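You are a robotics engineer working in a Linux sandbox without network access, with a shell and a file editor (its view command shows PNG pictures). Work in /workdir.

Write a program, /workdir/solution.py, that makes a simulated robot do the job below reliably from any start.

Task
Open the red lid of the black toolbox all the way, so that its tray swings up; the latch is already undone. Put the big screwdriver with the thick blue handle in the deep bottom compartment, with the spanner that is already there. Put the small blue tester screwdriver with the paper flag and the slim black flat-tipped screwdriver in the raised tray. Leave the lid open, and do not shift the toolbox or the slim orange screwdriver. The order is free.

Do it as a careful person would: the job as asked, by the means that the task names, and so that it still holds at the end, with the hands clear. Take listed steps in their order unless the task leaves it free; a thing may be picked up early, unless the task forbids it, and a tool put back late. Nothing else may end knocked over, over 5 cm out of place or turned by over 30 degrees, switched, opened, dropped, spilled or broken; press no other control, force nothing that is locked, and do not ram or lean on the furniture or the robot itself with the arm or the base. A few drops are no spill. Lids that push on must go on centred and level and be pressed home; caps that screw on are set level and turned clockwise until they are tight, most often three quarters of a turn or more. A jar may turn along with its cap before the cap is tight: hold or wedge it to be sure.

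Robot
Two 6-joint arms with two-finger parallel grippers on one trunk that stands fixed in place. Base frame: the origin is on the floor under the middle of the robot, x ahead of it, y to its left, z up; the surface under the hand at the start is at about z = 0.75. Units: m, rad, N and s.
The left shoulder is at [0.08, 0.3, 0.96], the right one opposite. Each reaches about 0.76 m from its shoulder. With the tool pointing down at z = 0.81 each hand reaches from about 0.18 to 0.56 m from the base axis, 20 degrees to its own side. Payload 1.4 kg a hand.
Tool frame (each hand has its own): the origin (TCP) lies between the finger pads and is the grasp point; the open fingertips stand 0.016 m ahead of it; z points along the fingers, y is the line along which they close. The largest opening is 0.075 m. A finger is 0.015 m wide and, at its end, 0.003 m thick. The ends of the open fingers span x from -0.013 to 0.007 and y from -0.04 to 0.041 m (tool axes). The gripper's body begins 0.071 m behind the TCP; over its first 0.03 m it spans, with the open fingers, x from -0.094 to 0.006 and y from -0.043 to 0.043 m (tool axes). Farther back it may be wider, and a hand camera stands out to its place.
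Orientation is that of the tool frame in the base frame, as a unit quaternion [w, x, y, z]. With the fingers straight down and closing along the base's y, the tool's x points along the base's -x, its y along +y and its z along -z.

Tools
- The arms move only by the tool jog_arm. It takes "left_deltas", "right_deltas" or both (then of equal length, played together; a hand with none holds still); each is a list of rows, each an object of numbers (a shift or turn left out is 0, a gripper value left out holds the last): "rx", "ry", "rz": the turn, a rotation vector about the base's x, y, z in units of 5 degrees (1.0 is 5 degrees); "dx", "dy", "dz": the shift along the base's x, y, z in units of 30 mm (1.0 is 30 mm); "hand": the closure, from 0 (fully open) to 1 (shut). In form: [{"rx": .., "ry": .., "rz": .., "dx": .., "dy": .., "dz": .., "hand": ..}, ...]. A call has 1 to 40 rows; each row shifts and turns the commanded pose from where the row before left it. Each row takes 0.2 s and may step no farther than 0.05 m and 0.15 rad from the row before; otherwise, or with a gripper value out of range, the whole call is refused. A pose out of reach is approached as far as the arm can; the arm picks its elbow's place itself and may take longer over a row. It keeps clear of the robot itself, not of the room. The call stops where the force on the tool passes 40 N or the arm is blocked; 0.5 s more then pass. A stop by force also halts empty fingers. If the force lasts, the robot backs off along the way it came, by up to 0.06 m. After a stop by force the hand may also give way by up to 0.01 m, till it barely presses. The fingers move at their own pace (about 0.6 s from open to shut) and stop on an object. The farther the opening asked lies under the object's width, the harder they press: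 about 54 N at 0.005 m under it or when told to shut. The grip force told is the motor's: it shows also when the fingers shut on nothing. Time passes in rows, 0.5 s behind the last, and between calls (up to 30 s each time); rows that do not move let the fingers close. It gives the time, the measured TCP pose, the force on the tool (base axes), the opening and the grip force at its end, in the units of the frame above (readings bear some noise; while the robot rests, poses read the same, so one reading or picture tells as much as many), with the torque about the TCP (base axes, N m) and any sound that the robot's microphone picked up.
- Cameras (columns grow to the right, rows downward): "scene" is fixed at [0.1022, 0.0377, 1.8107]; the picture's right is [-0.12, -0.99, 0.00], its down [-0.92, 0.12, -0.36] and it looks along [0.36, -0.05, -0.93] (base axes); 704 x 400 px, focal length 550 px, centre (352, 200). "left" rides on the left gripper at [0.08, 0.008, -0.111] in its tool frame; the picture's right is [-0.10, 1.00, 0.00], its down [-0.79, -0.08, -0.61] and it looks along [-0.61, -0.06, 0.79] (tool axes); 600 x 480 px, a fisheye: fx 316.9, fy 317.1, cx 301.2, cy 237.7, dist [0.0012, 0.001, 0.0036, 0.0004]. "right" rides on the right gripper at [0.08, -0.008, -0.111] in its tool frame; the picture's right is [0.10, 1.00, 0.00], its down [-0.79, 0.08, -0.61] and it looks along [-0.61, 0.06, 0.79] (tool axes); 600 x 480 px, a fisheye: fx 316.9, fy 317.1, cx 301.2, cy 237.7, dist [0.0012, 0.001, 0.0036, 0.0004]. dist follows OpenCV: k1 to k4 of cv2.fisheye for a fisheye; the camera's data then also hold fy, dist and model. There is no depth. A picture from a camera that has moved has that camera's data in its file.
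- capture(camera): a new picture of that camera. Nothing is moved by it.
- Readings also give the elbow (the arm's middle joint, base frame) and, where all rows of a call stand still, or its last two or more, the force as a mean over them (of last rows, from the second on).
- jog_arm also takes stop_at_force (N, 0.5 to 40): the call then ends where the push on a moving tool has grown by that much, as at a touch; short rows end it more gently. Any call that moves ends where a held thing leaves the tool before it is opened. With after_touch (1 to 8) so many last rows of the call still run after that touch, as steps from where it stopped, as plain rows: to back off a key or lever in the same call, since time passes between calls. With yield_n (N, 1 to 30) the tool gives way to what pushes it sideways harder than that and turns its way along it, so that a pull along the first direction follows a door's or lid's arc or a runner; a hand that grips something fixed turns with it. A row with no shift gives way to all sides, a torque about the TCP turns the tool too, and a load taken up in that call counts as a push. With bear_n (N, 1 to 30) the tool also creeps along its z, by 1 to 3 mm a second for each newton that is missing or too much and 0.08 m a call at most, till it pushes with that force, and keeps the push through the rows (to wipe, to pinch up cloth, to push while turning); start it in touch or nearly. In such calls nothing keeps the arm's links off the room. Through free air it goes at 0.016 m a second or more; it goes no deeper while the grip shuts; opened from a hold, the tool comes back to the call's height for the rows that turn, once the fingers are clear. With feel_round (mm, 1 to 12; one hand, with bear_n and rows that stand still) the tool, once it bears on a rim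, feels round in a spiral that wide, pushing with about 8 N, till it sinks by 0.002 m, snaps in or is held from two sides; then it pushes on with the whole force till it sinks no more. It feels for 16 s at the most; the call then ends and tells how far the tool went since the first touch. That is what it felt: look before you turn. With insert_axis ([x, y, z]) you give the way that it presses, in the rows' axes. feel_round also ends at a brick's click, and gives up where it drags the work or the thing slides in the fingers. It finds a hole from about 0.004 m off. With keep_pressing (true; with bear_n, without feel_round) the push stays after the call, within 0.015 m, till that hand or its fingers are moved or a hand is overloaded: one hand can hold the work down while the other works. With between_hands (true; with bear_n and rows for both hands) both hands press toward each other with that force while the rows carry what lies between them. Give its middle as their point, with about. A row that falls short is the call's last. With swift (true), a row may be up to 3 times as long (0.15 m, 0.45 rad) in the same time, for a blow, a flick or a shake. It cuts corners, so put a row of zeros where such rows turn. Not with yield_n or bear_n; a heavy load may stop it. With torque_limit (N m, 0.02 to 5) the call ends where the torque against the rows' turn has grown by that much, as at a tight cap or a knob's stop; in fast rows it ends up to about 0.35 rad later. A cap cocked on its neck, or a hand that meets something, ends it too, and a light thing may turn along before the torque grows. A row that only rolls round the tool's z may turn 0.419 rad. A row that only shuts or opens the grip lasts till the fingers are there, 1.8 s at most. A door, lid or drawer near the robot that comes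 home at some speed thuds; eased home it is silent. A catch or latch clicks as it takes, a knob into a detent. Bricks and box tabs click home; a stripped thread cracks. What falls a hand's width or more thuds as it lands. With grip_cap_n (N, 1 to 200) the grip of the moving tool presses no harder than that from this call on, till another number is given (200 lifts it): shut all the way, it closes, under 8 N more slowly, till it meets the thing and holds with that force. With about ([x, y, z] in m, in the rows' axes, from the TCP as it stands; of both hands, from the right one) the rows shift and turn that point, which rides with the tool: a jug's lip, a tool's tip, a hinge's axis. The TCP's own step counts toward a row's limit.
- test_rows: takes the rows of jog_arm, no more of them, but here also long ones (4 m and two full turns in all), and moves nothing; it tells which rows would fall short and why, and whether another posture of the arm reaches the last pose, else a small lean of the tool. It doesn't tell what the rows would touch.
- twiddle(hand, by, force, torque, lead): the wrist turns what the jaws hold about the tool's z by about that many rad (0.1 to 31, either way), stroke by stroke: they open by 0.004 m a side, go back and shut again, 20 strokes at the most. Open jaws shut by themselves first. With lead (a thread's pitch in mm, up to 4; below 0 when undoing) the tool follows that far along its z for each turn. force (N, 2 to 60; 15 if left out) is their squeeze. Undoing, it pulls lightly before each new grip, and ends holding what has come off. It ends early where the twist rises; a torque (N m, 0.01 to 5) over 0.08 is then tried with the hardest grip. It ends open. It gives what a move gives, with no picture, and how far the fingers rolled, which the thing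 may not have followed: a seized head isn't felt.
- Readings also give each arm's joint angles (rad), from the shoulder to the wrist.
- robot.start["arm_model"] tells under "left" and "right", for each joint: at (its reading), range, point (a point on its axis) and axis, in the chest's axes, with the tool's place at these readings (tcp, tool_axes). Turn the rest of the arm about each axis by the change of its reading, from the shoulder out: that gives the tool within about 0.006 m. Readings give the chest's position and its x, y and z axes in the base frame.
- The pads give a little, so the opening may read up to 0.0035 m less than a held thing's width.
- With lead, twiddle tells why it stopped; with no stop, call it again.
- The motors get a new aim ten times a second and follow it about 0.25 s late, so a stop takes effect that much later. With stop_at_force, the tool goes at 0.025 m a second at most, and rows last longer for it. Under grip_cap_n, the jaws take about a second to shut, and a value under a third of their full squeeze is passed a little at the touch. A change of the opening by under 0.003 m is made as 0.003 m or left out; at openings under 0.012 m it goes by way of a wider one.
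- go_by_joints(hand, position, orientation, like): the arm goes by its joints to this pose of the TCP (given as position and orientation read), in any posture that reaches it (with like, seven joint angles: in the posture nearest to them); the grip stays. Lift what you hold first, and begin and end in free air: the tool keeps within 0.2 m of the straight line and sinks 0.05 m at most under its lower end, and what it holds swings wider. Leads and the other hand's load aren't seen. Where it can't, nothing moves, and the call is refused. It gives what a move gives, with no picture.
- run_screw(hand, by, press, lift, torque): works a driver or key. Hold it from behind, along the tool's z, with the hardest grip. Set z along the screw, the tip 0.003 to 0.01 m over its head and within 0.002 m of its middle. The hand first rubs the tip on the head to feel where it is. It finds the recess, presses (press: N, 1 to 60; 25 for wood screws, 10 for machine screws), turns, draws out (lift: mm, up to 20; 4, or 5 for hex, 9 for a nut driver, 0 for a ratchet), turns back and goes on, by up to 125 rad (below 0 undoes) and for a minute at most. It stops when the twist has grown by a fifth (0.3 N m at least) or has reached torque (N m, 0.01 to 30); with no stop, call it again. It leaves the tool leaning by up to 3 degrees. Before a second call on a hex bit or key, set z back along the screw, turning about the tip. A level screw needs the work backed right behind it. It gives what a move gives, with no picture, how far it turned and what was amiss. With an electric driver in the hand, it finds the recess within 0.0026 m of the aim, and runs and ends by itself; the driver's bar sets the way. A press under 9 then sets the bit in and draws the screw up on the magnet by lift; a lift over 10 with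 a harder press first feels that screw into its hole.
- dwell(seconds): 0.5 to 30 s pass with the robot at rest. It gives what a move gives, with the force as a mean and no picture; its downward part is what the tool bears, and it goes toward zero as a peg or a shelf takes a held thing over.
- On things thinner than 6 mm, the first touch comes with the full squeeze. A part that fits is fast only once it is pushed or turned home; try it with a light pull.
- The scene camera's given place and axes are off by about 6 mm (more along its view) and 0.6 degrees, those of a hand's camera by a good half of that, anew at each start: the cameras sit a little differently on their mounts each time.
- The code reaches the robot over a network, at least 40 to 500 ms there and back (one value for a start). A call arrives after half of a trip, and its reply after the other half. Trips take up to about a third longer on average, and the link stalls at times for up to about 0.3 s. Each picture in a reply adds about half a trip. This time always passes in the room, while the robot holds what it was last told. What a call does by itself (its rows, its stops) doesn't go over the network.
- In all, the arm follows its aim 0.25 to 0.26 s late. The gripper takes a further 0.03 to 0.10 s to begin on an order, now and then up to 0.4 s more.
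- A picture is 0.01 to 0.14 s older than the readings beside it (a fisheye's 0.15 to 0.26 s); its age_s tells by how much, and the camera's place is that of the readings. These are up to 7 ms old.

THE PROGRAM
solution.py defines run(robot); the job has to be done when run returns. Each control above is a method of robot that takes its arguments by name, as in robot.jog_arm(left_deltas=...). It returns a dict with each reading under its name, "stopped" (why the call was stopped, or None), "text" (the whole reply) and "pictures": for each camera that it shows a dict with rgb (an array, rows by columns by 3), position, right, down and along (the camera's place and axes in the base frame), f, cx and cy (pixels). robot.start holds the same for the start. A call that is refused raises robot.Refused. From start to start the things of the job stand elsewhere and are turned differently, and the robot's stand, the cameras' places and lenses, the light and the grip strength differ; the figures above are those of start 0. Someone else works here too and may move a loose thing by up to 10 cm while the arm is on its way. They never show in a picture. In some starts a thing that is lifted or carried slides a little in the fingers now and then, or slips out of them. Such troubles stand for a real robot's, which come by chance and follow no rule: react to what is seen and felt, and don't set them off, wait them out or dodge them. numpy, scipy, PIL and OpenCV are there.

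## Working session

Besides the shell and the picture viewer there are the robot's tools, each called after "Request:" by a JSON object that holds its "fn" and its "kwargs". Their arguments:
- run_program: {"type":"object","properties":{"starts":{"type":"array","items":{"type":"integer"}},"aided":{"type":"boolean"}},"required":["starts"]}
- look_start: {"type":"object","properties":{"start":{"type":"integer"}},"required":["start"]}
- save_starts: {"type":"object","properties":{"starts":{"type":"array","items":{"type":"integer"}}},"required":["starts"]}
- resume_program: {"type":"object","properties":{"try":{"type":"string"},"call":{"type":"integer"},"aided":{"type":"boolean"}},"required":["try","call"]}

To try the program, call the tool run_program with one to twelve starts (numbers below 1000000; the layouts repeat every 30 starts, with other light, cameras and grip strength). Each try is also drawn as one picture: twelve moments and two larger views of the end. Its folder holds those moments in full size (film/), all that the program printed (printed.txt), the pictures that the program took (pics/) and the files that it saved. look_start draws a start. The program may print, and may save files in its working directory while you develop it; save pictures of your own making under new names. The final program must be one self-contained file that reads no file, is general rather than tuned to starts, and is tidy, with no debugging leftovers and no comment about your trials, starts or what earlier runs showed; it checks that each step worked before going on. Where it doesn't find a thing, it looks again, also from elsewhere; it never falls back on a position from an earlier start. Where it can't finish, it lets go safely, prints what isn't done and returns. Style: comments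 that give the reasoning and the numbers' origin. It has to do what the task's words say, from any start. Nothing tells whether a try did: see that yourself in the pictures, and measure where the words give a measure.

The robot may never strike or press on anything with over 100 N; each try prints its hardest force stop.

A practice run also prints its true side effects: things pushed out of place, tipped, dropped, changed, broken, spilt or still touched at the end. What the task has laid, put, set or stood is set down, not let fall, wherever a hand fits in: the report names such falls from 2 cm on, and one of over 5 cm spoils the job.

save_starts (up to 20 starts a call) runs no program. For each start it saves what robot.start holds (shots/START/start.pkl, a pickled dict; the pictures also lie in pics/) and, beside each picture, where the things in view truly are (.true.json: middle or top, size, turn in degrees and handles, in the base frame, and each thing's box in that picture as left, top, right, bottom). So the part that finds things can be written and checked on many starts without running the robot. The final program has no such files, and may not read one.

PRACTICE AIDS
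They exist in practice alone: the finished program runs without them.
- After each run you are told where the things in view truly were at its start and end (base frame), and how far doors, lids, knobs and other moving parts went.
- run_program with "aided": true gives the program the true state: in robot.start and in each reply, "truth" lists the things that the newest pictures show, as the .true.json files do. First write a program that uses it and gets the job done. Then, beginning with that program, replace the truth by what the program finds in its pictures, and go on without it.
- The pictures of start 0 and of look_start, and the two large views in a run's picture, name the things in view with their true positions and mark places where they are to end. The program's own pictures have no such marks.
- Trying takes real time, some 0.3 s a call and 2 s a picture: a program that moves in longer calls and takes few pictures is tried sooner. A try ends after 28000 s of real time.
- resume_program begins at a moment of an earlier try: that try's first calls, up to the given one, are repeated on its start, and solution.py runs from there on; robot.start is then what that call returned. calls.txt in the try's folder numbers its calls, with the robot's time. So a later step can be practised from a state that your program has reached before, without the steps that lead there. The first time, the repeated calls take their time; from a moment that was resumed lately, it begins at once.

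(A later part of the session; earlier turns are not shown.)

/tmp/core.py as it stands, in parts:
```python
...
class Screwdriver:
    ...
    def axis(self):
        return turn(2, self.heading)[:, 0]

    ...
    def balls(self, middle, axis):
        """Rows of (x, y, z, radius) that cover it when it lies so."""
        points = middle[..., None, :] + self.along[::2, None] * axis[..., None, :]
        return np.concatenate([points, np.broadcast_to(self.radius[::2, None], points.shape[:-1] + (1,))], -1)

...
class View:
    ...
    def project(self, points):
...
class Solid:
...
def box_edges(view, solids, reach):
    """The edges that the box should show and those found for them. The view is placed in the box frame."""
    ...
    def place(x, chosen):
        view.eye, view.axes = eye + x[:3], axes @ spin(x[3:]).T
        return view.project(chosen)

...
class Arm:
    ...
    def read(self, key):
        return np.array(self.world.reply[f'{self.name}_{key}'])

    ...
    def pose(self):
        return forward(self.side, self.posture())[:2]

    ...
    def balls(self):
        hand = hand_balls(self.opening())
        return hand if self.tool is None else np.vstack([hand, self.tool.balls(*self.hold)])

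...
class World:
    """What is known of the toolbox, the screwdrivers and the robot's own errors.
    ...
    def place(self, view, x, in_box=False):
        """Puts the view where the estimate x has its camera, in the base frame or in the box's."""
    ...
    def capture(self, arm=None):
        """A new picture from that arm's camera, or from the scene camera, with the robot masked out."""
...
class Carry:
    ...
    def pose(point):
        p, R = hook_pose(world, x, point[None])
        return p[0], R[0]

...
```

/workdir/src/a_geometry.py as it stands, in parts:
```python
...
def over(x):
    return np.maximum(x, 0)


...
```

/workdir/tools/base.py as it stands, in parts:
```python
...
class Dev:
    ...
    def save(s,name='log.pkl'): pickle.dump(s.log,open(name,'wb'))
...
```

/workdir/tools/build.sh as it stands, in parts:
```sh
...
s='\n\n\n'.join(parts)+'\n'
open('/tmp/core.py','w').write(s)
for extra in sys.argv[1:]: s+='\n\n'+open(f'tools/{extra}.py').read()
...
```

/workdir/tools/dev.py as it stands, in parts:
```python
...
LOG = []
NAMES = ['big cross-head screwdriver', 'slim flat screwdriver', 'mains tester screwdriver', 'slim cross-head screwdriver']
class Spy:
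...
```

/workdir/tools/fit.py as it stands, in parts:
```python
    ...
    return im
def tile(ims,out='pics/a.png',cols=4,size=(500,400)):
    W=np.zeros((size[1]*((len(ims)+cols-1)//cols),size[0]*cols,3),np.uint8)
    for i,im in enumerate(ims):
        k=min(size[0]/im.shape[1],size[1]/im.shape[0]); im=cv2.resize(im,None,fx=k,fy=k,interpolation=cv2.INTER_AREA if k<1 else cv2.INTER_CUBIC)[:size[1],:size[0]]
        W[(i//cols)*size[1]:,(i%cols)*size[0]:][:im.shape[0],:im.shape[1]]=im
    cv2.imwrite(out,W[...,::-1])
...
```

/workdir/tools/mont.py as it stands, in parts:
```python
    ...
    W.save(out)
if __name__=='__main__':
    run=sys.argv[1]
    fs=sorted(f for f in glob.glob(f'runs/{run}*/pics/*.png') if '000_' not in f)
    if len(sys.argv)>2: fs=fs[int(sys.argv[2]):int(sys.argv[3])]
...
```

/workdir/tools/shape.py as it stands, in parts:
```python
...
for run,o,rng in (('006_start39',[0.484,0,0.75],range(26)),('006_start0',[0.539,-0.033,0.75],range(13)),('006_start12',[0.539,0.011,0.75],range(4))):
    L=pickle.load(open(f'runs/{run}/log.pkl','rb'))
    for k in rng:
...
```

```bash
cd /workdir; cut -c1-200 runs/009_start0/printed.txt | head -190
```

```text
[  0     0s] mount 1 support 136 [ 5.2  1.8 -0.9]
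[  1     2s]     left rows 4 to [399.4 302.5 204.9] off [-0.1  0.6 -0.5] [0.1 0.2 0.5] F [-1.1  0.2 -2.7] w 74.9
[  2     5s]     left rows 8 to [344.6 487.7 206.7] off [-0.7  0.5  0.9] [ 0.   0.1 -0.5] F [4.  3.5 1.3] w 74.9
[  3     5s] mount 1 support 0 [0. 0. 0.]
[  4     9s]     left rows 10 to [151.7 630.2 209.9] off [ 1.1 -0.3 -0.8] [ 0.3 -0.2  0.1] F [0.4 3.1 0.8] w 74.9
[  4     9s] mount -1 support 127 [-1.1 -0.2 -1.6]
[  5    11s]     right rows 4 to [ 397.1 -303.2  203.7] off [-0.9  1.  -1.7] [0.2 0.5 0.2] F [-0.9  0.1 -2.1] w 74.9
[  6    13s]     right rows 8 to [ 343.5 -486.3  205.3] off [ 0.6 -0.5  1.5] [-0.  -0.1 -0.3] F [ 4.  -2.   1.5] w 74.9
[  7    13s] mount -1 support 0 [0. 0. 0.]
[  8    17s]     right rows 10 to [ 151.7 -630.2  209.9] off [-1.1  0.1  0.4] [-0.1 -0.1  0.1] F [ 1.  -2.   0.4] w 74.9
[  9    17s] fit scene open=False good 155 share 0.85 box err [-9.7 -0.6 -0.3] lid -0.0 0.0s
[  9    17s] fit scene open=True good 63 share 0.24 box err [-156.8   -5.8   -0.4] lid -0.0 0.0s
[  9    17s]   spot scene big blue s 0.88 (array([475.9, 202.7, 762.5]), -3) err [-8.1 -1.3  2.5] -0.6 0.2s
[  9    17s]   spot scene slim black 0.82 (array([562.5, 309. , 755.2]), 85) err [-8.5 -5.   0.2] -0.3 0.3s
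[  9    17s]   spot scene blue teste 0.79 (array([ 463. , -281.7,  757. ]), 234) err [-10.    3.3   1. ] -1.1 0.2s
[  9    17s]   spot scene orange scr 0.62 (array([ 587. , -429.2,  755.2]), 1) err [-21.    3.8   0.2] 1.0 0.4s
[  9    17s]   spot scene slim black 0.82 (array([562.5, 309. , 755.2]), 85) err [-8.5 -5.   0.2] -0.3 0.3s
[  9    17s]   spot scene blue teste 0.79 (array([ 463. , -281.7,  757. ]), 234) err [-10.    3.3   1. ] -1.1 0.1s
[  9    17s]   spot scene orange scr 0.62 (array([ 587. , -429.2,  755.2]), 1) err [-21.    3.8   0.2] 1.0 0.4s
[  9    17s]   spot scene blue teste 0.79 (array([ 463. , -281.7,  757. ]), 234) err [-10.    3.3   1. ] -1.1 0.1s
[  9    17s]   spot scene orange scr 0.62 (array([ 587. , -429.2,  755.2]), 1) err [-21.    3.8   0.2] 1.0 0.4s
[  9    17s]   spot scene orange scr 0.62 (array([ 587. , -429.2,  755.2]), 1) err [-21.    3.8   0.2] 1.0 0.4s
[  9    17s] HOOK left [-0. 87. 90.] 0.0s
[  9    17s]   view cost 0.0 0.1s
[  9    17s]   route rows 29 room 122 0.3s
[ 10    28s]     left rows 29 to [-139.6   -1.   293.4] off [-3.2 -0.8 -1.7] [-0.1  0.4 -0.3] F [-3.1  4.9 -3.1] w 74.9
[ 11    28s] fit left open=False good 169 share 0.95 box err [-12.7  -1.6  -0.2] lid -0.0 tcp [-144.7   12.7  279.8] moved [ -1.9  14.5 -11.9] err [  0.9  10.3  18.6  42.6  22.6 -30.2] 0.1s
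[ 11    28s]   route rows 24 room 30 0.3s
[ 12    34s]     left rows 24 to [-137.5   -7.   138.2] off [ 0.9  0.1 -2.8] [-0.   0.1  0.3] F [-0.2  0.3  2. ] w 74.9
[ 13    36s]     left rows 1 to [-137.5   -7.   138.2] off [ 0.   0.9 -3. ] [ 0.7  0.1 -0. ] F [ 1.  -1.3 -1.2] w 74.9
[ 14    37s]     left rows 1 to [-137.5   -7.   138.2] off [ 2.3 -4.5  5.3] [-0.7 -0.1 -0.1] F [ 0.2  1.6 -5.3] w 74.9
[ 15    38s]     left rows 1 to [-137.5   -7.   138.2] off [-0.7 -0.3  0.6] [-0.3 -0.1  0.1] F [-0.1  4.7  3.7] w 74.9
[ 16    38s] fit left open=False good 159 share 0.86 box err [-17.4  -2.2  -0.2] lid -0.0 tcp [-129.4  -12.8  137. ] moved [ 8.8 -5.4 -1.8] err [  5.7  20.4  -4.6  53.4  -3.1 -37.2] 0.0s
[ 17    40s]     left rows 3 to [-102.5   -7.   129.2] off [0.4 0.3 1.7] [-0.5 -0.   0.2] F [-2.2  3.5  1.4] w 74.9
[ 18    42s]     left rows 1 to [-102.5   -7.   129.2] off [ 0.7 -0.3 -2. ] [0.6 0.  0.2] F [-1.9  3.2  2.3] w 74.9
[ 19    43s]     left rows 1 to [-102.5   -7.   129.2] off [ 0.5  0.3 -3. ] [ 0.6  0.3 -0.3] F [ 1.5 -3.7 -3.8] w 74.9
[ 20    44s]     left rows 1 to [-102.5   -7.   129.2] off [-0.1 -1.1  0.7] [ 0.   0.  -0.4] F [ 0.  -1.9 -3. ] w 74.9
[ 21    44s] fit left open=False good 171 share 0.88 box err [-16.7  -3.4  -0.1] lid -0.0 tcp [-103.3   -9.   127.9] moved [-0.7 -0.9 -2. ] err [  3.8  28.4 -10.1  48.6  -6.3 -39.2] 0.1s
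[ 22    46s]     left rows 1 to [-102.5   -7.   129.2] off [ 0.1  0.1 -0.2] [-0.3 -0.2 -0.1] F [-0.6 -0.3 -2.7] w 74.9
[ 23    46s] fit left open=False good 171 share 0.84 box err [-16.3  -3.4  -0.2] lid -0.0 tcp [-102.9   -7.5  129. ] moved [-0.5 -0.7 -0.1] err [  3.1  30.1 -11.8  46.3  -6.8 -40.9] 0.1s
[ 24    48s]     left rows 1 to [-93.   -7.  129.2] off [ 0.6 -0.7  3.6] [-0.7 -0.5  0.3] F [-1.1  1.2  2.5] w 74.9
[ 25    49s]     left rows 2 to [-83.5  -7.  129.2] off [-0.9  0.6 -0.7] [0.2 0.4 0. ] F [-2.2  1.8  1.3] w 74.9
[ 26    51s]     left rows 2 to [-83.4  -7.  138.3] off [-0.4  0.7 -2.3] [0.2 0.4 0. ] F [ 1.8 -3.3 -4.4] w 74.9
[ 27    52s]     left rows 2 to [-82.7  -7.  148.5] off [-0.1  0.6 -2.1] [0.1 0.1 0.1] F [ 0.7 -3.2 -4.5] w 74.9
[ 28    54s]     left rows 3 to [-80.3  -7.  163.6] off [-0.2 -0.   0.9] [-0.1 -0.   0.2] F [-0.5  0.8 -1.8] w 74.9
[ 29    56s]     left rows 3 to [-74.7  -7.  183.1] off [ 0.1  0.1 -0.6] [ 0.5  0.1 -0.3] F [-0.7  0.6 -3. ] w 74.9
[ 30    57s]     left rows 4 to [-64.   -7.  206.2] off [-0.7  0.6  0.5] [-0.1  0.  -0. ] F [-0.6  0.1 -3.1] w 74.9
[ 31    59s]     left rows 4 to [-49.4  -7.  227.1] off [ 0.1 -0.5  1.2] [-0.5 -0.3  0.2] F [-1.2 -1.5 -4.2] w 74.9
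[ 32    61s]     left rows 4 to [-31.4  -7.  245.1] off [-0.4 -0.2  0.5] [-0.4 -0.3 -0.1] F [-0.5  0.3 -3.2] w 74.9
[ 33    63s]     left rows 3 to [ -2.5  -7.  245.2] off [ 0.8  2.3 -2.2] [0.6 0.2 0.1] F [-3.1  3.1  0.6] w 74.9
[ 34    65s]     left rows 5 to [ 47.5  -7.  245.2] off [-0.6 -0.4  5.8] [-0.4 -0.4  0.1] F [-4.4  4.4  1.2] w 74.9
[ 35    67s]     left rows 6 to [112.5  -7.  235.2] off [-0.1  1.9  0.9] [-0.2  0.   0.2] F [-6.   5.8  0.1] w 74.9
[ 36    71s]     left rows 15 to [-62.5  -7.  245.2] off [-0.4  1.9  1.8] [-0.1 -0.1  0.3] F [ 1.1  1.6 -1.1] w 74.9
[ 36    71s]   route rows 38 room 56 0.3s
[ 37    80s]     left rows 38 to [-373.   665.4  209.9] off [0.2 3.7 5.9] [ 0.9 -0.  -0.3] F [1.1 4.  0.5] w 74.9
[ 38    80s] fit scene open=False good 58 share 0.33 box err [142.2   0.4  -0. ] lid 120.0 0.0s
[ 38    80s] fit scene open=True good 149 share 0.60 box err [-15.9  -3.6   0.1] lid 120.0 0.0s
[ 38    80s]   spot scene big blue s 0.87 (array([469.1, 199.5, 762.5]), 357) err [-14.9  -4.5   2.5] -0.5 0.2s
[ 38    80s]   spot scene slim black 0.81 (array([555.3, 305.6, 755.2]), 85) err [-15.7  -8.4   0.2] -0.3 0.3s
[ 38    80s]   spot scene blue teste 0.78 (array([ 456.8, -284.9,  757. ]), 234) err [-16.2   0.1   1. ] -1.0 0.2s
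[ 38    80s]   spot scene orange scr 0.63 (array([ 588.9, -431.6,  755.2]), 2) err [-19.1   1.4   0.2] 1.7 0.4s
[ 38    80s]   spot scene slim black 0.81 (array([555.4, 305.6, 755.2]), 85) err [-15.6  -8.4   0.2] -0.3 0.2s
[ 38    80s]   spot scene blue teste 0.78 (array([ 456.8, -284.9,  757. ]), 234) err [-16.2   0.1   1. ] -1.0 0.1s
[ 38    80s]   spot scene orange scr 0.63 (array([ 588.9, -431.6,  755.2]), 2) err [-19.1   1.4   0.2] 1.7 0.4s
[ 38    80s]   spot scene blue teste 0.78 (array([ 456.8, -284.9,  757. ]), 234) err [-16.2   0.1   1. ] -1.0 0.1s
[ 38    80s]   spot scene orange scr 0.63 (array([ 588.9, -431.6,  755.2]), 2) err [-19.1   1.4   0.2] 1.7 0.4s
[ 38    80s]   spot scene orange scr 0.63 (array([ 588.9, -431.6,  755.2]), 2) err [-19.1   1.4   0.2] 1.7 0.4s
[ 38    80s] PLAN the big blue screwdriver: left cost 5.7 flips 01 grasp [14.1  0.8 -0.7] bottom [-0.4 -1.3 13.5 -0.3  4.2 11.2] 3.5s
[ 39    88s]   opening 45.0 -> 45.0 force 0.0
[ 39    88s]   route rows 22 room 23 0.3s
[ 40    94s]     left rows 22 to [-101.6  237.9   54.8] off [ 0.5 -0.3 -2.3] [0.1 0.2 0.3] F [1.6 0.7 3. ] w 45.0
[ 41    94s] fit left open=True good 62 share 0.59 box err [-16.6  -3.7   0.2] lid 120.0 tcp [-99.7 238.   52.3] moved [ 1.4  0.4 -0.2] err [  3.7  24.3  -9.9  52.    5.9 -36.1] 0.1s
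[ 41    94s]   spot left big blue s 0.75 (array([469.9, 203.6, 762.5]), -3) err [-14.1  -0.4   2.5] -0.7 0.1s
[ 42    96s]     left rows 1 to [-99.7 242.4  54.8] off [-2.1 -0.8 -1.7] [-0.1  0.3 -0.2] F [ 2.8 -1.8 -2.6] w 45.0
[ 43    97s]     left rows 1 to [-99.7 242.4  54.8] off [-1.6  1.  -0.5] [-0.   0.3  0.1] F [ 4. -2. -2.] w 45.0
[ 44    98s]     left rows 1 to [-99.7 242.4  54.8] off [-0.4 -0.2  0.7] [-0.1 -0.1  0. ] F [ 1.8 -0.2 -0.7] w 45.0
[ 45    98s] fit left open=True good 62 share 0.59 box err [-16.8  -3.3   0.2] lid 120.0 tcp [-101.   242.    54.7] moved [-0.9 -0.2 -0.8] err [  3.3  25.   -7.5  52.    6.9 -35.8] 0.0s
[ 45    98s]   spot left big blue s 0.72 (array([468.9, 204.3, 762.5]), -3) err [-15.1   0.3   2.5] -0.8 0.1s
[ 46   101s]     left rows 3 to [-93.8 242.7  27.6] off [-1.1 -1.2  0.8] [-0.  -0.1  0. ] F [-2.1 -0.1  2.2] w 45.0
[ 47   102s]     left rows 1 to [-93.8 242.7  27.6] off [-1.   1.2 -1.9] [0.1 0.1 0.2] F [-2.9  0.5  1.5] w 45.0
[ 48   104s]     left rows 1 to [-93.8 242.7  27.6] off [ 1.1 -0.6  0.7] [-0.2 -0.1 -0.3] F [ 0.2 -0.1 -2.7] w 45.0
[ 49   105s]     left rows 1 to [-90.9 242.7  22. ] off [1.3 0.9 1.4] [-0.1 -0.3  0. ] F [-2.7  1.1  0.5] w 45.0
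[ 50   106s]     left rows 1 to [-90.9 242.7  19. ] off [-1.8  0.2 -0.6] [ 0.2  0.  -0.3] F [0.2 0.2 1.1] w 45.0
[ 51   107s]     left rows 1 to [-90.9 242.7  16. ] off [0.4 0.  0.4] [-0.2  0.  -0.1] F [-4.3  1.4  1.7] w 45.0
[ 52   109s]     left rows 1 to [-90.9 242.7  13. ] off [ 0.3 -0.1  1.1] [ 0.1 -0.2 -0.2] F [-0.2  0.1  2.4] w 45.0
[ 53   110s]     left rows 1 to [-90.9 242.7  10. ] off [-0.3  0.8  3. ] [-0.1 -0.1  0.1] F [-2.2 -0.2  3.7] w 45.0
[ 54   111s]     left rows 1 to [-90.9 242.7   7. ] off [-0.4 -0.7  5.7] [-0.2  0.1 -0.1] F [-5.5  2.2  5.7] w 45.0
[ 55   112s]   opening 0.0 -> 26.0 force 53.9
[ 56   114s]     left rows 4 to [-98.5 242.   41.8] off [ 1.2 -1.1 -0.2] [-0.3 -0.1 -0.3] F [ 4.3 -1.  -1.8] w 26.0
[ 56   114s]   route rows 26 room 5 1.4s
[ 57   121s]     left rows 21 to [-1.2 16.4 84.3] off [-0.7 -0.1 -1.1] [ 0.2  0.  -0.1] F [-7.9  4.8 -1.1] w 26.0
[ 58   121s] fit left open=True good 51 share 0.59 box err [-16.4  -3.3   0.3] lid 120.0 tcp [-6.  17.4 84.3] moved [-4.1  1.   1.2] err [  0.7  18.5  -6.4  67.4   5.2 -32.1] 0.1s
[ 58   121s]   route rows 4 room 13 0.3s
[ 59   124s]     left rows 4 to [-3.7 39.7 50.8] off [1.3 1.1 1.8] [-0.1 -0.1  0.3] F [-1.7  2.1  1.2] w 26.0
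[ 60   124s] fit left open=True good 76 share 0.50 box err [-15.4   0.2  -0.1] lid 120.0 tcp [-5.6 38.6 53. ] moved [-3.2 -2.3  0.4] err [ -0.5  14.8  -0.8  70.7   9.9 -23.4] 0.1s
[ 61   126s]     left rows 3 to [-0.9 37.2 36.3] off [-1.5  0.3  0.4] [-0.   0.3 -0.3] F [-6.3  4.1 -0.5] w 26.0
[ 62   127s]   opening 36.0 -> 35.9 force 0.0
[ 63   129s]     left rows 4 to [-5.6 41.5 60.4] off [0.1 1.7 1.1] [-0.1  0.1 -0.1] F [ 6.3 -5.1 -1.4] w 35.9
[ 63   129s]   view cost 1.0 0.1s
[ 63   129s]   route rows 7 room 17 0.3s
[ 64   132s]     left rows 7 to [-47.5  12.1 167.9] off [ 3.  -2.1  5.8] [-0.6 -1.2 -0.2] F [ 6.3 -5.2  2.1] w 35.9
[ 65   132s] fit left open=True good 108 share 0.68 box err [-15.2   0.1  -0.1] lid 120.0 tcp [-47.9  10.7 171.7] moved [-3.5  0.8 -2.1] err [  1.1  17.4   0.   73.    2.5 -19.8] 0.1s
[ 65   132s]   route rows 34 room 42 0.3s
[ 66   141s]     left rows 34 to [-373.1  662.5  209.9] off [ 0.1  5.9 -1.5] [ 0.6  0.2 -0.2] F [1.6 4.4 2.1] w 35.9
[ 67   141s] fit scene open=False good 55 share 0.31 box err [143.1   4.6   0. ] lid 120.0 0.0s
[ 67   141s] fit scene open=True good 156 share 0.63 box err [-15.3   0.1   0.1] lid 120.0 0.0s
[ 67   141s]   spot scene slim black 0.82 (array([555.2, 309.7, 755.2]), 85) err [-15.8  -4.3   0.2] -0.1 0.3s
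[ 67   141s]   spot scene blue teste 0.79 (array([ 457.8, -281.3,  757. ]), 234) err [-15.2   3.7   1. ] -0.9 0.1s
[ 67   141s]   spot scene orange scr 0.63 (array([ 582.5, -428.3,  755.2]), 2) err [-25.5   4.7   0.2] 1.7 0.4s
[ 67   141s]   spot scene blue teste 0.79 (array([ 457.8, -281.3,  757. ]), 234) err [-15.2   3.7   1. ] -0.9 0.1s
[ 67   141s]   spot scene orange scr 0.63 (array([ 582.5, -428.3,  755.2]), 2) err [-25.5   4.7   0.2] 1.7 0.4s
[ 67   141s]   spot scene orange scr 0.63 (array([ 582.5, -428.3,  755.2]), 2) err [-25.5   4.7   0.2] 1.7 0.4s
[ 67   141s] PLAN the slim black screwdriver: left cost 4.4 flips 11 grasp [-16.8   2.7  -0.7] tray [75.4 -7.2 10.7 -6.2  3.4 24.8] 3.1s
[ 68   147s]   opening 30.4 -> 29.9 force 0.0
[ 68   147s]   route rows 30 room 31 0.3s
[ 69   155s]     left rows 30 to [ 26.3 302.9  53.9] off [4.  0.9 0.8] [-0.4 -0.7  0.2] F [-3.1  1.3  1.3] w 29.9
[ 70   155s] fit left open=True good 0 share 0.00 box err [-15.3   0.1   0.1] lid 120.0 tcp [ 30.3 303.7  54.7] moved [0. 0. 0.] err [  4.1  19.5  -6.2  61.8   8.7 -28.5] 0.0s
[ 70   155s]   spot left slim black 0.89 (array([557.7, 318.5, 755.2]), 86) err [-13.3   4.5   0.2] 0.8 0.1s
[ 71   156s]     left rows 1 to [ 29.3 311.5  53.9] off [-2.1  2.  -0.7] [ 0.3  0.5 -0.1] F [-6.9  1.4 -0.3] w 29.9
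[ 72   158s]     left rows 1 to [ 29.3 311.5  53.9] off [ 2.1 -2.  -0.7] [-0.   0.1 -0.1] F [-7.3  2.8  1.2] w 29.9
[ 73   159s]     left rows 1 to [ 29.3 311.5  53.9] off [ 2.1  0.5 -2.2] [-0.1 -0.1 -0.2] F [ 7.2 -2.  -0.8] w 29.9
[ 74   160s]     left rows 1 to [ 29.3 311.5  53.9] off [-2.7  0.6 -0.1] [ 0.1  0.6 -0.2] F [ 7.  -1.3 -1. ] w 29.9
[ 75   162s]     left rows 1 to [ 29.3 311.5  53.9] off [-3.5  1.6 -4.7] [0.2 0.5 0.1] F [-3.2  0.3  0. ] w 29.9
[ 76   162s] fit left open=True good 0 share 0.00 box err [-15.3   0.1   0.1] lid 120.0 tcp [ 25.9 313.1  49.2] moved [0. 0. 0.] err [  4.1  19.5  -6.2  61.8   8.7 -28.5] 0.0s
[ 76   162s]   spot left slim black 0.84 (array([557.2, 309.5, 755.2]), 86) err [-13.8  -4.5   0.2] 0.6 0.1s
[ 77   164s]     left rows 2 to [ 28.8 302.6  53.9] off [2.8 0.9 5.7] [-0.4 -0.6  0.2] F [-6.1  2.6  0.2] w 29.9
[ 78   165s]     left rows 1 to [ 28.8 302.6  53.9] off [-3.  -0.3 -1.2] [0.1 0.4 0. ] F [-4.7  1.5  1.7] w 29.9
[ 79   166s]     left rows 1 to [ 28.8 302.6  53.9] off [-1.8  1.1 -2.6] [0.1 0.5 0.1] F [-6.   1.3  0.5] w 29.9
[ 80   168s]     left rows 1 to [ 28.8 302.6  53.9] off [-2.1  1.4 -1.1] [ 0.2  0.6 -0.1] F [-1.  -0.1 -2.6] w 29.9
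[ 81   169s]     left rows 1 to [ 28.8 302.6  53.9] off [-0.1 -0.1 -0. ] [ 0.1  0.1 -0.2] F [-0.3 -0.2 -2.1] w 29.9
[ 82   169s] fit left open=True good 0 share 0.00 box err [-15.3   0.1   0.1] lid 120.0 tcp [ 28.7 302.5  53.9] moved [0. 0. 0.] err [  4.1  19.5  -6.2  61.8   8.7 -28.5] 0.0s
[ 82   169s]   spot left slim black 0.91 (array([559.8, 343.9, 755.2]), 84) err [-11.2  29.9   0.2] -1.0 0.1s
[ 82   169s] SETBACK the slim black screwdriver is not where it was seen
the slim black screwdriver is not where it was seen
[ 82   169s]   route rows 30 room 35 0.3s
[ 83   177s]     left rows 30 to [-370.7  663.8  209.9] off [1.9 5.7 4.5] [ 1.5 -0.1 -0.1] F [2.5 4.9 1.5] w 29.9
[ 84   177s] fit scene open=False good 54 share 0.31 box err [143.6   4.7   0.1] lid 120.0 0.0s
[ 84   177s] fit scene open=True good 151 share 0.61 box err [-15.    0.2   0.2] lid 120.0 0.0s
[ 84   177s]   spot scene slim black 0.82 (array([555.2, 309.8, 755.2]), 85) err [-15.8  -4.2   0.2] -0.3 0.3s
[ 84   177s]   spot scene blue teste 0.79 (array([ 457.9, -281.6,  757. ]), 234) err [-15.1   3.4   1. ] -0.9 0.1s
[ 84   177s]   spot scene orange scr 0.62 (array([ 591.3, -427.9,  755.2]), 2) err [-16.7   5.1   0.2] 1.6 0.4s
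[ 84   177s]   spot scene blue teste 0.79 (array([ 457.9, -281.6,  757. ]), 234) err [-15.1   3.4   1. ] -0.9 0.1s
[ 84   177s]   spot scene orange scr 0.62 (array([ 591.3, -427.9,  755.2]), 2) err [-16.7   5.1   0.2] 1.6 0.4s
[ 84   177s]   spot scene orange scr 0.62 (array([ 591.3, -427.9,  755.2]), 2) err [-16.7   5.1   0.2] 1.6 0.4s
[ 84   177s] PLAN the slim black screwdriver: left cost 4.4 flips 11 grasp [-20.5  -1.9  -1.2] tray [75.1 -6.9 10.7 -5.6  3.1 23.4] 3.4s
[ 85   184s]   opening 30.4 -> 29.9 force 0.1
[ 85   184s]   route rows 31 room 30 0.3s
[ 86   191s]     left rows 31 to [ 29.8 299.3  53. ] off [-0.9 -0.9  1.2] [-0.2 -0.   0.2] F [-8.2  2.6  0.3] w 29.9
[ 87   191s] fit left open=True good 0 share 0.00 box err [-15.    0.2   0.2] lid 120.0 tcp [ 28.8 298.4  54.2] moved [0. 0. 0.] err [  4.5  19.6  -6.4  61.9   8.7 -28.5] 0.0s
[ 87   191s]   spot left slim black 0.83 (array([557.2, 311.4, 755.2]), 87) err [-13.8  -2.6   0.2] 1.8 0.1s
[ 88   193s]     left rows 1 to [ 33.3 300.9  53. ] off [-1.5 -0.1 -2.8] [ 0.2  0.1 -0.6] F [-11.6   2.9   0.1] w 29.9
[ 89   194s]     left rows 1 to [ 33.3 300.9  53. ] off [-1.7  1.9 -1.1] [0.  0.5 0.3] F [-8.6  2.2  1.2] w 29.9
[ 90   196s]     left rows 1 to [ 33.3 300.9  53. ] off [-1.8  0.8 -2.4] [ 0.4  0.4 -0.3] F [ 6.1 -2.7 -1.4] w 29.9
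[ 91   197s]     left rows 1 to [ 33.3 300.9  53. ] off [-0.1 -0.2  1.7] [ 0.  -0.1  0. ] F [-7.1  2.   1.1] w 29.9
[ 92   198s]     left rows 1 to [ 33.3 300.9  53. ] off [ 1.5 -1.1 -3.4] [-0.  -0.  -0.3] F [ 3.4 -0.6  0.9] w 29.9
[ 93   198s] fit left open=True good 0 share 0.00 box err [-15.    0.2   0.2] lid 120.0 tcp [ 34.8 299.8  49.6] moved [0. 0. 0.] err [  4.5  19.6  -6.4  61.9   8.7 -28.5] 0.0s
[ 93   198s]   spot left slim black 0.77 (array([560.1, 317.2, 755.2]), 86) err [-10.9   3.2   0.2] 1.4 0.1s
[ 94   200s]     left rows 1 to [ 35.8 306.7  53. ] off [-1.4 -0.3 -0. ] [ 0.1  0.2 -0.1] F [ 9.3 -3.4 -1.1] w 29.9
[ 95   200s] fit left open=True good 0 share 0.00 box err [-15.    0.2   0.2] lid 120.0 tcp [ 34.5 306.4  53. ] moved [0. 0. 0.] err [  4.5  19.6  -6.4  61.9   8.7 -28.5] 0.0s
[ 95   200s]   spot left slim black 0.77 (array([559.9, 320.8, 755.2]), 87) err [-11.1   6.8   0.2] 1.6 0.1s
[ 96   202s]     left rows 1 to [ 35.9 310.3  53. ] off [0.  1.5 2.1] [-0.1 -0.   0.1] F [-2.8  0.1 -2.6] w 29.9
[ 97   203s]     left rows 1 to [ 35.9 310.3  53. ] off [-0.2  0.5 -1.8] [ 0.1 -0.1 -0. ] F [-3.5  1.6 -0.6] w 29.9
[ 98   204s]     left rows 1 to [ 35.9 310.3  53. ] off [ 1.9 -0.2  0.6] [-0.3 -0.4  0.2] F [ 5.5 -1.3 -0.2] w 29.9
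[ 99   206s]     left rows 1 to [ 35.9 310.3  53. ] off [ 1.1 -0.1  2.4] [-0.2 -0.2 -0.1] F [11.  -3.2 -3. ] w 29.9
[100   207s]     left rows 1 to [ 35.9 310.3  53. ] off [-0.5  0.4  0.1] [-0.1  0.2  0.1] F [-4.5  1.8 -0.4] w 29.9
[101   207s] fit left open=True good 0 share 0.00 box err [-15.    0.2   0.2] lid 120.0 tcp [ 35.4 310.7  53.1] moved [0. 0. 0.] err [  4.5  19.6  -6.4  61.9   8.7 -28.5] 0.0s
[101   207s]   spot left slim black 0.75 (array([559.5, 316.4, 755.2]), 87) err [-11.5   2.4   0.2] 1.9 0.1s
[102   209s]     left rows 1 to [ 35.7 305.9  53. ] off [0.3 1.9 2.1] [-0.  -0.3  0.2] F [-8.8  3.1  0.1] w 29.9
[103   210s]     left rows 1 to [ 35.7 305.9  53. ] off [ 0.2 -0.7 -0. ] [ 0.  -0.2  0.1] F [-8.1  3.4 -0.5] w 29.9
[104   212s]     left rows 3 to [ 35.4 315.8  26.8] off [ -4.8  -0.2 -10.5] [0.3 1.3 0.2] F [ 5.  -1.9 -0.4] w 29.9
[105   213s]     left rows 2 to [ 35.4 315.8  26.8] off [-1.7  0.7 -4.5] [ 0.1  0.7 -0.2] F [ 9.2 -2.4 -1.6] w 29.9
[106   214s]     left rows 1 to [ 35.4 315.8  26.8] off [ 1.3 -0.1  2.5] [-0.  -0.3  0.2] F [ 8.  -2.5 -0.6] w 29.9
[107   216s]     left rows 1 to [ 35.4 315.8  26.8] off [-1.   1.6  1.3] [ 0.  -0.1  0.1] F [ 5.7 -1.7 -1.2] w 29.9
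[108   217s]     left rows 1 to [ 35.4 315.8  26.8] off [ 5.4 -2.3 14.1] [-0.2 -1.4 -0.1] F [-8.3  1.4  0.7] w 29.9
[109   218s]     left rows 2 to [ 35.4 315.8  26.8] off [2.  0.2 1. ] [-0.  -0.5  0.1] F [ 2.2 -0.3  1.7] w 29.9
[110   220s]     left rows 1 to [ 35.3 320.   21.6] off [-1.  -1.6  2.4] [0.1 0.  0.1] F [ 6.7 -2.5 -1.1] w 29.9
[111   221s]     left rows 1 to [ 35.3 320.   18.6] off [ 0.6 -0.9  1.5] [ 0.1 -0.2  0.3] F [-6.9  0.9  1.3] w 29.9
[112   222s]     left rows 1 to [ 35.3 320.   15.6] off [ 0.9 -0.9  2.6] [ 0.1 -0.2  0.3] F [-0.2 -0.9  1.8] w 29.9
[113   224s]     left rows 1 to [ 35.3 320.   12.6] off [-0.1 -0.5  1.3] [0.1 0.  0.2] F [ 0.  -1.1  1.8] w 29.9
[114   225s]     left rows 1 to [ 35.3 320.    9.6] off [ 0.1 -0.7  2.6] [0.1 0.  0.2] F [ 0.5 -1.2  2.1] w 29.9
[115   226s]     left rows 1 to [ 35.3 320.    6.6] off [ 0.  -0.7  5.3] [0.1 0.  0.2] F [-4.9  0.3  3.8] w 29.9
[116   227s]   opening 0.0 -> 10.7 force 54.5
[117   229s]     left rows 4 to [ 35.7 308.7  39.9] off [-0.3  1.6  1.1] [-0.   0.1 -0.1] F [-1.7  1.1 -2.8] w 10.7
[117   229s]   route rows 46 room 9 1.7s
[118   240s]     left rows 38 to [ 79.8  42.7 189.4] off [-0.6  0.9 -3.7] [0.8 0.5 0.2] F [-1.4  1.3  1. ] w 10.7
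[119   240s] fit left open=True good 119 share 0.66 box err [-13.7  -0.2   0.2] lid 120.0 tcp [ 73.1  44.1 183.8] moved [-6.1  0.4 -1.9] err [  2.6  17.2  -2.9  78.8   4.9 -36.4] 0.1s
[119   240s]   route rows 9 room 11 0.4s
[120   243s]     left rows 9 to [ 68.6  27.9 152. ] off [ 2.1 -0.2 -0.3] [-0.3 -0.3  0.1] F [ 4.3 -1.3  1.6] w 10.7
[121   243s] fit left open=True good 103 share 0.66 box err [-12.8   0.1   0.1] lid 120.0 tcp [ 67.8  28.4 151.4] moved [-2.8  0.6 -0.3] err [  3.6  15.4  -1.7  81.1   6.  -37.6] 0.1s
[122   246s]     left rows 3 to [ 73.7  22.8 138.9] off [ 3.4 -0.3  8.4] [-0.2 -0.9  0.3] F [-8.8  3.7 -1.6] w 10.7
```

View /workdir/runs/009_start0/film.png

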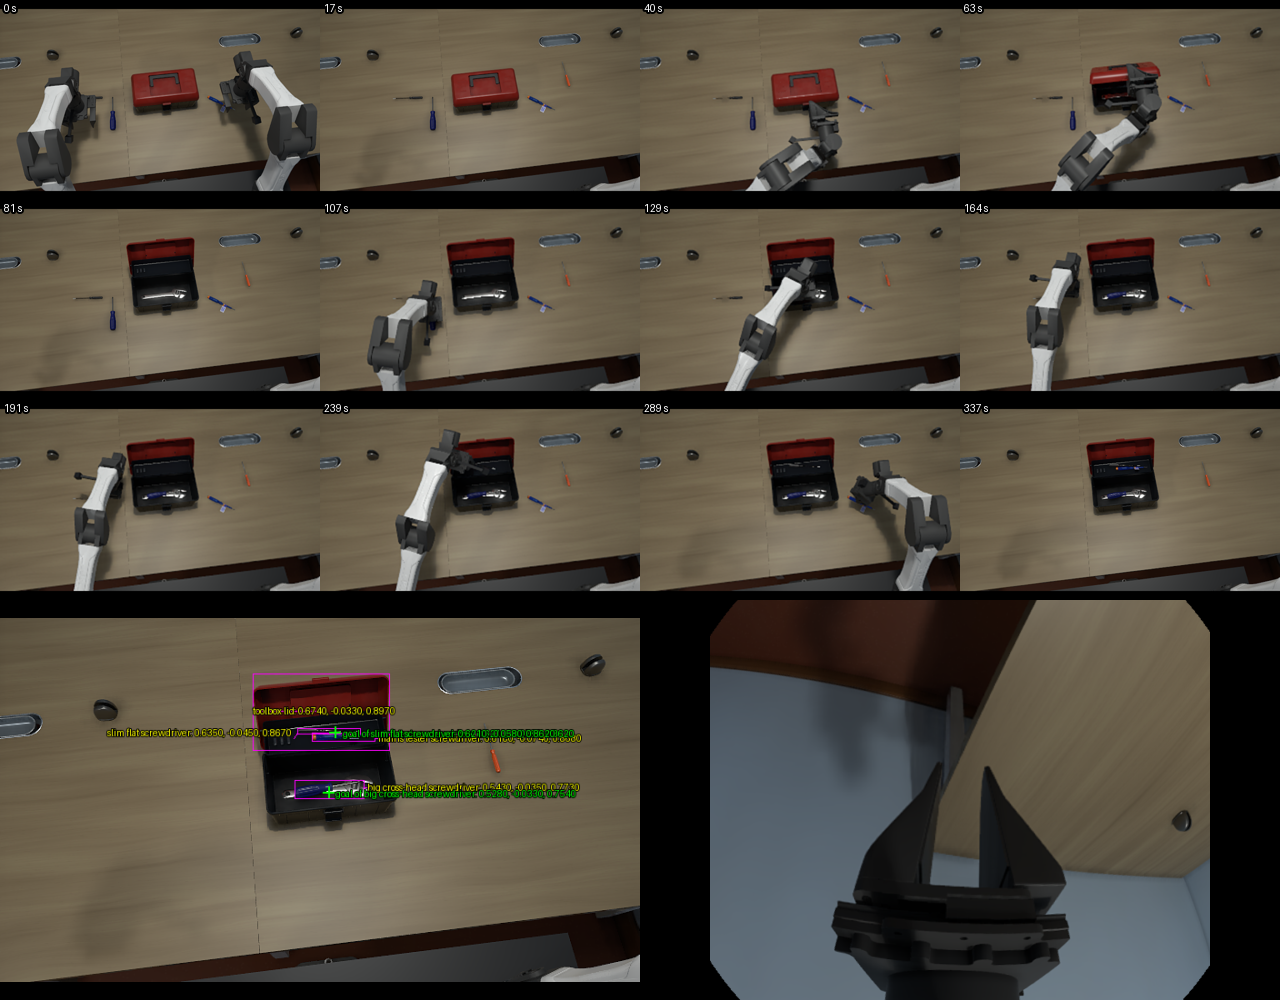

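```bash
cd /workdir; cat > tools/over.py <<'E'
"""over.py RUN [n ...]: pictures of a run with the model drawn in"""
import sys,glob,pickle
exec(open('/tmp/core.py').read())
from PIL import Image, ImageDraw
np.set_printoptions(precision=1,suppress=True,linewidth=200)
NAMES = ['big cross-head screwdriver', 'slim flat screwdriver', 'mains tester screwdriver', 'slim cross-head screwdriver']
class Robot: pass
_W=[None]
def load(run):
    d=sorted(glob.glob(f'runs/{run}*'))[0]; return d,pickle.load(open(d+'/log.pkl','rb'))
def restore(d,e,after=True):
    """world and view as they were at that picture"""
    r=Robot(); r.start=e['reply']
    if _W[0] is None: _W[0]=World(r)
    w=_W[0]; w.robot=r; w.reply=e['reply']; w.x=e['x'].copy(); w.covariance=e['cov'].copy(); w.is_open=e['is_open']
    name=e['arm'] or 'scene'; arm=None
    for a in w.arms: a.tool=None
    if e['arm']:
        arm=w.arms[e['arm']=='right']; arm.mount=e['mount']
        if e['tool'] is not None: arm.tool=w.tools[e['tool']]; arm.hold=e['hold']
    for t,(m,h,s) in zip(w.tools,e['tools']): t.middle,t.heading,t.stowed=m,h,s
    if after and e.get('fits'):
        f=max(e['fits'],key=lambda f:f[2])
        if f[2]>0.3: w.x=f[0].copy(); w.is_open=f[3]
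    lens=dict(e['lens']); lens['rgb']=np.array(Image.open(f'{d}/pics/{e["n"]:03d}_{name}.png').convert('RGB'))
    r.capture=lambda camera: {'pictures':{camera:lens}}
    return w,w.capture(arm)
def picture(v,g=0.6,k=1):
    im=(255*(v.lens['rgb']/255.)**g).astype(np.uint8)
    return cv2.resize(im,None,fx=k,fy=k,interpolation=cv2.INTER_CUBIC) if k!=1 else im.copy()
def dot(im,uv,c,k=1,r=1):
    for u in np.reshape(uv,(-1,2)):
        if np.all(abs(u)<5000): cv2.circle(im,tuple(np.round((u+.5)*k*16-8).astype(int).tolist()),r*16,c,-1,cv2.LINE_AA,4)
def draw(w,v,k=1):
    im=picture(v,k=k)
    for c in cv2.findContours(v.free,cv2.RETR_LIST,cv2.CHAIN_APPROX_SIMPLE)[0]: cv2.polylines(im,[c*k],True,(90,90,160),1)
    if w.is_open is not None:
        w.place(v,w.x,True)
        seek=v.seek
        def spy(px,n,reach,red):
            h,ok=seek(px,n,reach,red)
            good=ok&(abs(((h-px)*n).sum(-1))<1.5) if len(px) else ok
            dot(im,px[good],(0,255,0),k); dot(im,px[~ok],(255,0,255),k); dot(im,px[ok&~good],(255,255,0),k)
            return h,ok
        v.seek=spy; box_edges(v,w.solids[w.is_open],4); v.seek=seek
        w.place(v,w.x)
    for t in w.tools:
        if v.arm and v.arm.tool is t:
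            p,R=v.arm.pose(); dot(im,v.project(p+t.balls(*v.arm.hold)[:,:3]@R.T),(0,255,255),k)
        elif t.middle is not None: dot(im,v.project(t.balls(t.middle,t.axis())[:,:3]),(255,128,0),k)
    return im
def sheet(ims,out='pics/a.png',cols=3):
    H=max(i.shape[0] for i in ims); W=max(i.shape[1] for i in ims); cols=min(cols,len(ims))
    S=np.zeros((H*((len(ims)+cols-1)//cols),W*cols,3),np.uint8)
    for j,i in enumerate(ims): S[j//cols*H:j//cols*H+i.shape[0],j%cols*W:j%cols*W+i.shape[1]]=i
    Image.fromarray(S).save(out)
if __name__=='__main__':
    d,L=load(sys.argv[1]); ns=list(map(int,sys.argv[2:])); ims=[]
    print([(e['n'],e['arm']) for e in L])
    for e in L:
        if e['n'] in ns:
            im=draw(*restore(d,e)); cv2.putText(im,str(e['n']),(5,15),0,0.5,(255,255,0)); ims.append(im)
    if ims: sheet(ims)
E
OMP_NUM_THREADS=1 python3 tools/over.py 009 11 21 38 41 58 60 65 70 82
```

```text
[(3, 'left'), (7, 'right'), (9, None), (11, 'left'), (16, 'left'), (21, 'left'), (23, 'left'), (38, None), (41, 'left'), (45, 'left'), (58, 'left'), (60, 'left'), (65, 'left'), (67, None), (70, 'left'), (76, 'left'), (82, 'left'), (84, None), (87, 'left'), (93, 'left'), (95, 'left'), (101, 'left'), (119, 'left'), (121, 'left'), (127, 'left'), (129, None), (131, 'right'), (134, 'right'), (137, 'right'), (148, 'right'), (150, 'right'), (156, 'right'), (158, None)]Traceback (most recent call last):
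  File "/workdir/tools/over.py", line 62, in <module>
    im=draw(*restore(d,e)); cv2.putText(im,str(e['n']),(5,15),0,0.5,(255,255,0)); ims.append(im)
             ~~~~~~~^^^^^
  File "/workdir/tools/over.py", line 25, in restore
    lens=dict(e['lens']); lens['rgb']=np.array(Image.open(f'{d}/pics/{e["n"]:03d}_{name}.png').convert('RGB'))
                                               ~~~~~~~~~~^^^^^^^^^^^^^^^^^^^^^^^^^^^^^^^^^^^^^
    fp = builtins.open(filename, "rb")
FileNotFoundError: [Errno 2] No such file or directory: 'runs/009_start0/pics/011_left.png'
```

View /workdir/pics/a.png

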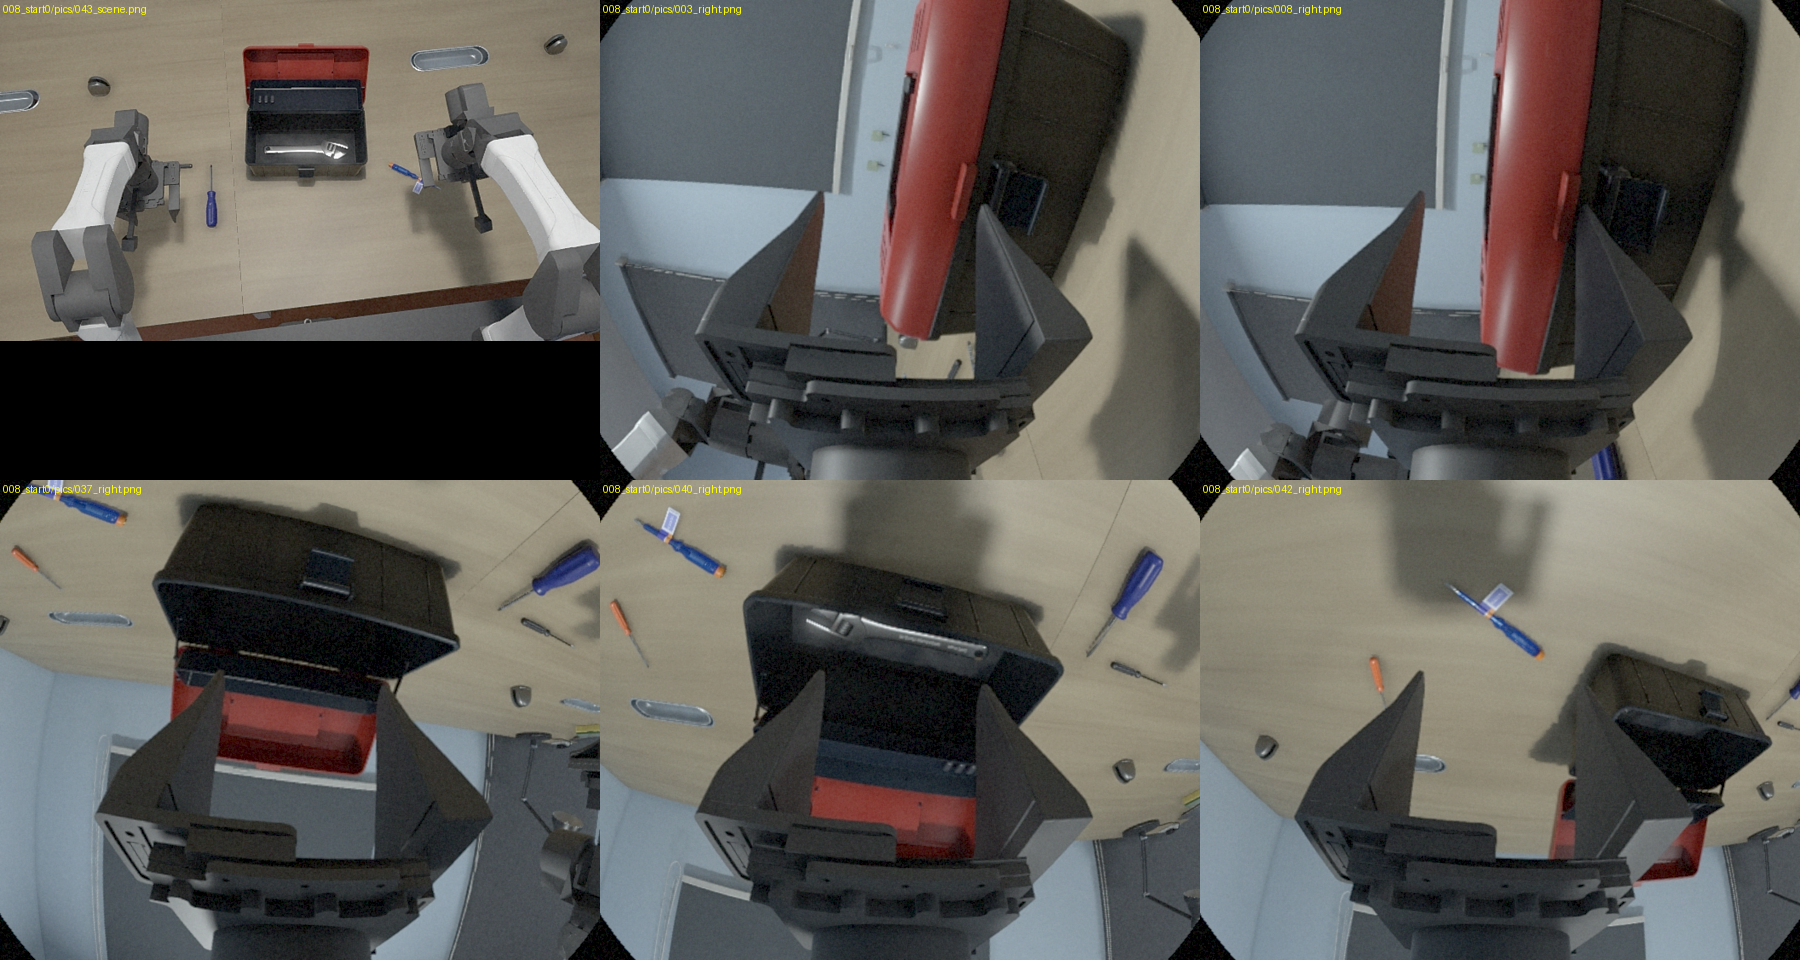

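```bash
cd /workdir; ls runs/009_start0/pics | grep png | tr '\n' ' '; head -20 runs/009_start0/calls.txt | cut -c1-150; du -sh runs/009_start0; df -h /workdir | tail -1
```

```text
000_left.png 000_right.png 000_scene.png 004_left.png 009_right.png 012_scene.png 015_left.png 021_left.png 027_left.png 030_left.png 050_scene.png 055_left.png 059_left.png 076_left.png 078_left.png 084_left.png 087_scene.png 091_left.png 097_left.png 104_left.png 107_scene.png 111_left.png 117_left.png 119_left.png 126_left.png 147_left.png 149_left.png 156_left.png 158_scene.png 160_right.png 164_right.png 167_right.png 179_right.png 181_right.png 188_right.png 190_scene.png 1 2.5 s jog_arm
2 5.2 s jog_arm
3 5.5 s capture
4 8.8 s jog_arm
5 10.7 s jog_arm
6 13.4 s jog_arm
7 13.7 s capture
8 16.9 s jog_arm
9 17.2 s capture
10 27.8 s jog_arm
11 28.1 s capture
12 34.4 s jog_arm
13 35.7 s jog_arm
14 37.0 s jog_arm
15 38.2 s jog_arm
16 38.5 s capture
17 40.4 s jog_arm
18 41.6 s jog_arm
19 42.9 s jog_arm
20 44.1 s jog_arm
17M	runs/009_start0
/dev/vda        252G  2.0G   80G   3% /
```

```bash
cd /workdir; python3 - <<'E'
p='tools/over.py'; s=open(p).read()
s=s.replace("""d=sorted(glob.glob(f'runs/{run}*'))[0]; return d,pickle.load(open(d+'/log.pkl','rb'))""",
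"""d=sorted(glob.glob(f'runs/{run}*'))[0]; L=pickle.load(open(d+'/log.pkl','rb'))
    L=L['looks'] if isinstance(L,dict) else L
    for e,f in zip(L,sorted((f for f in glob.glob(d+'/pics/*.png') if '/000_' not in f),key=lambda f:int(f.split('/')[-1].split('_')[0]))): e['file']=f
    return d,L""")
s=s.replace("""f'{d}/pics/{e["n"]:03d}_{name}.png'""","e['file']")
open(p,'w').write(s)
E
OMP_NUM_THREADS=1 python3 tools/over.py 009 11 21 38 41 58 60 65 70 82
```

```text
[(3, 'left'), (7, 'right'), (9, None), (11, 'left'), (16, 'left'), (21, 'left'), (23, 'left'), (38, None), (41, 'left'), (45, 'left'), (58, 'left'), (60, 'left'), (65, 'left'), (67, None), (70, 'left'), (76, 'left'), (82, 'left'), (84, None), (87, 'left'), (93, 'left'), (95, 'left'), (101, 'left'), (119, 'left'), (121, 'left'), (127, 'left'), (129, None), (131, 'right'), (134, 'right'), (137, 'right'), (148, 'right'), (150, 'right'), (156, 'right'), (158, None)]
```

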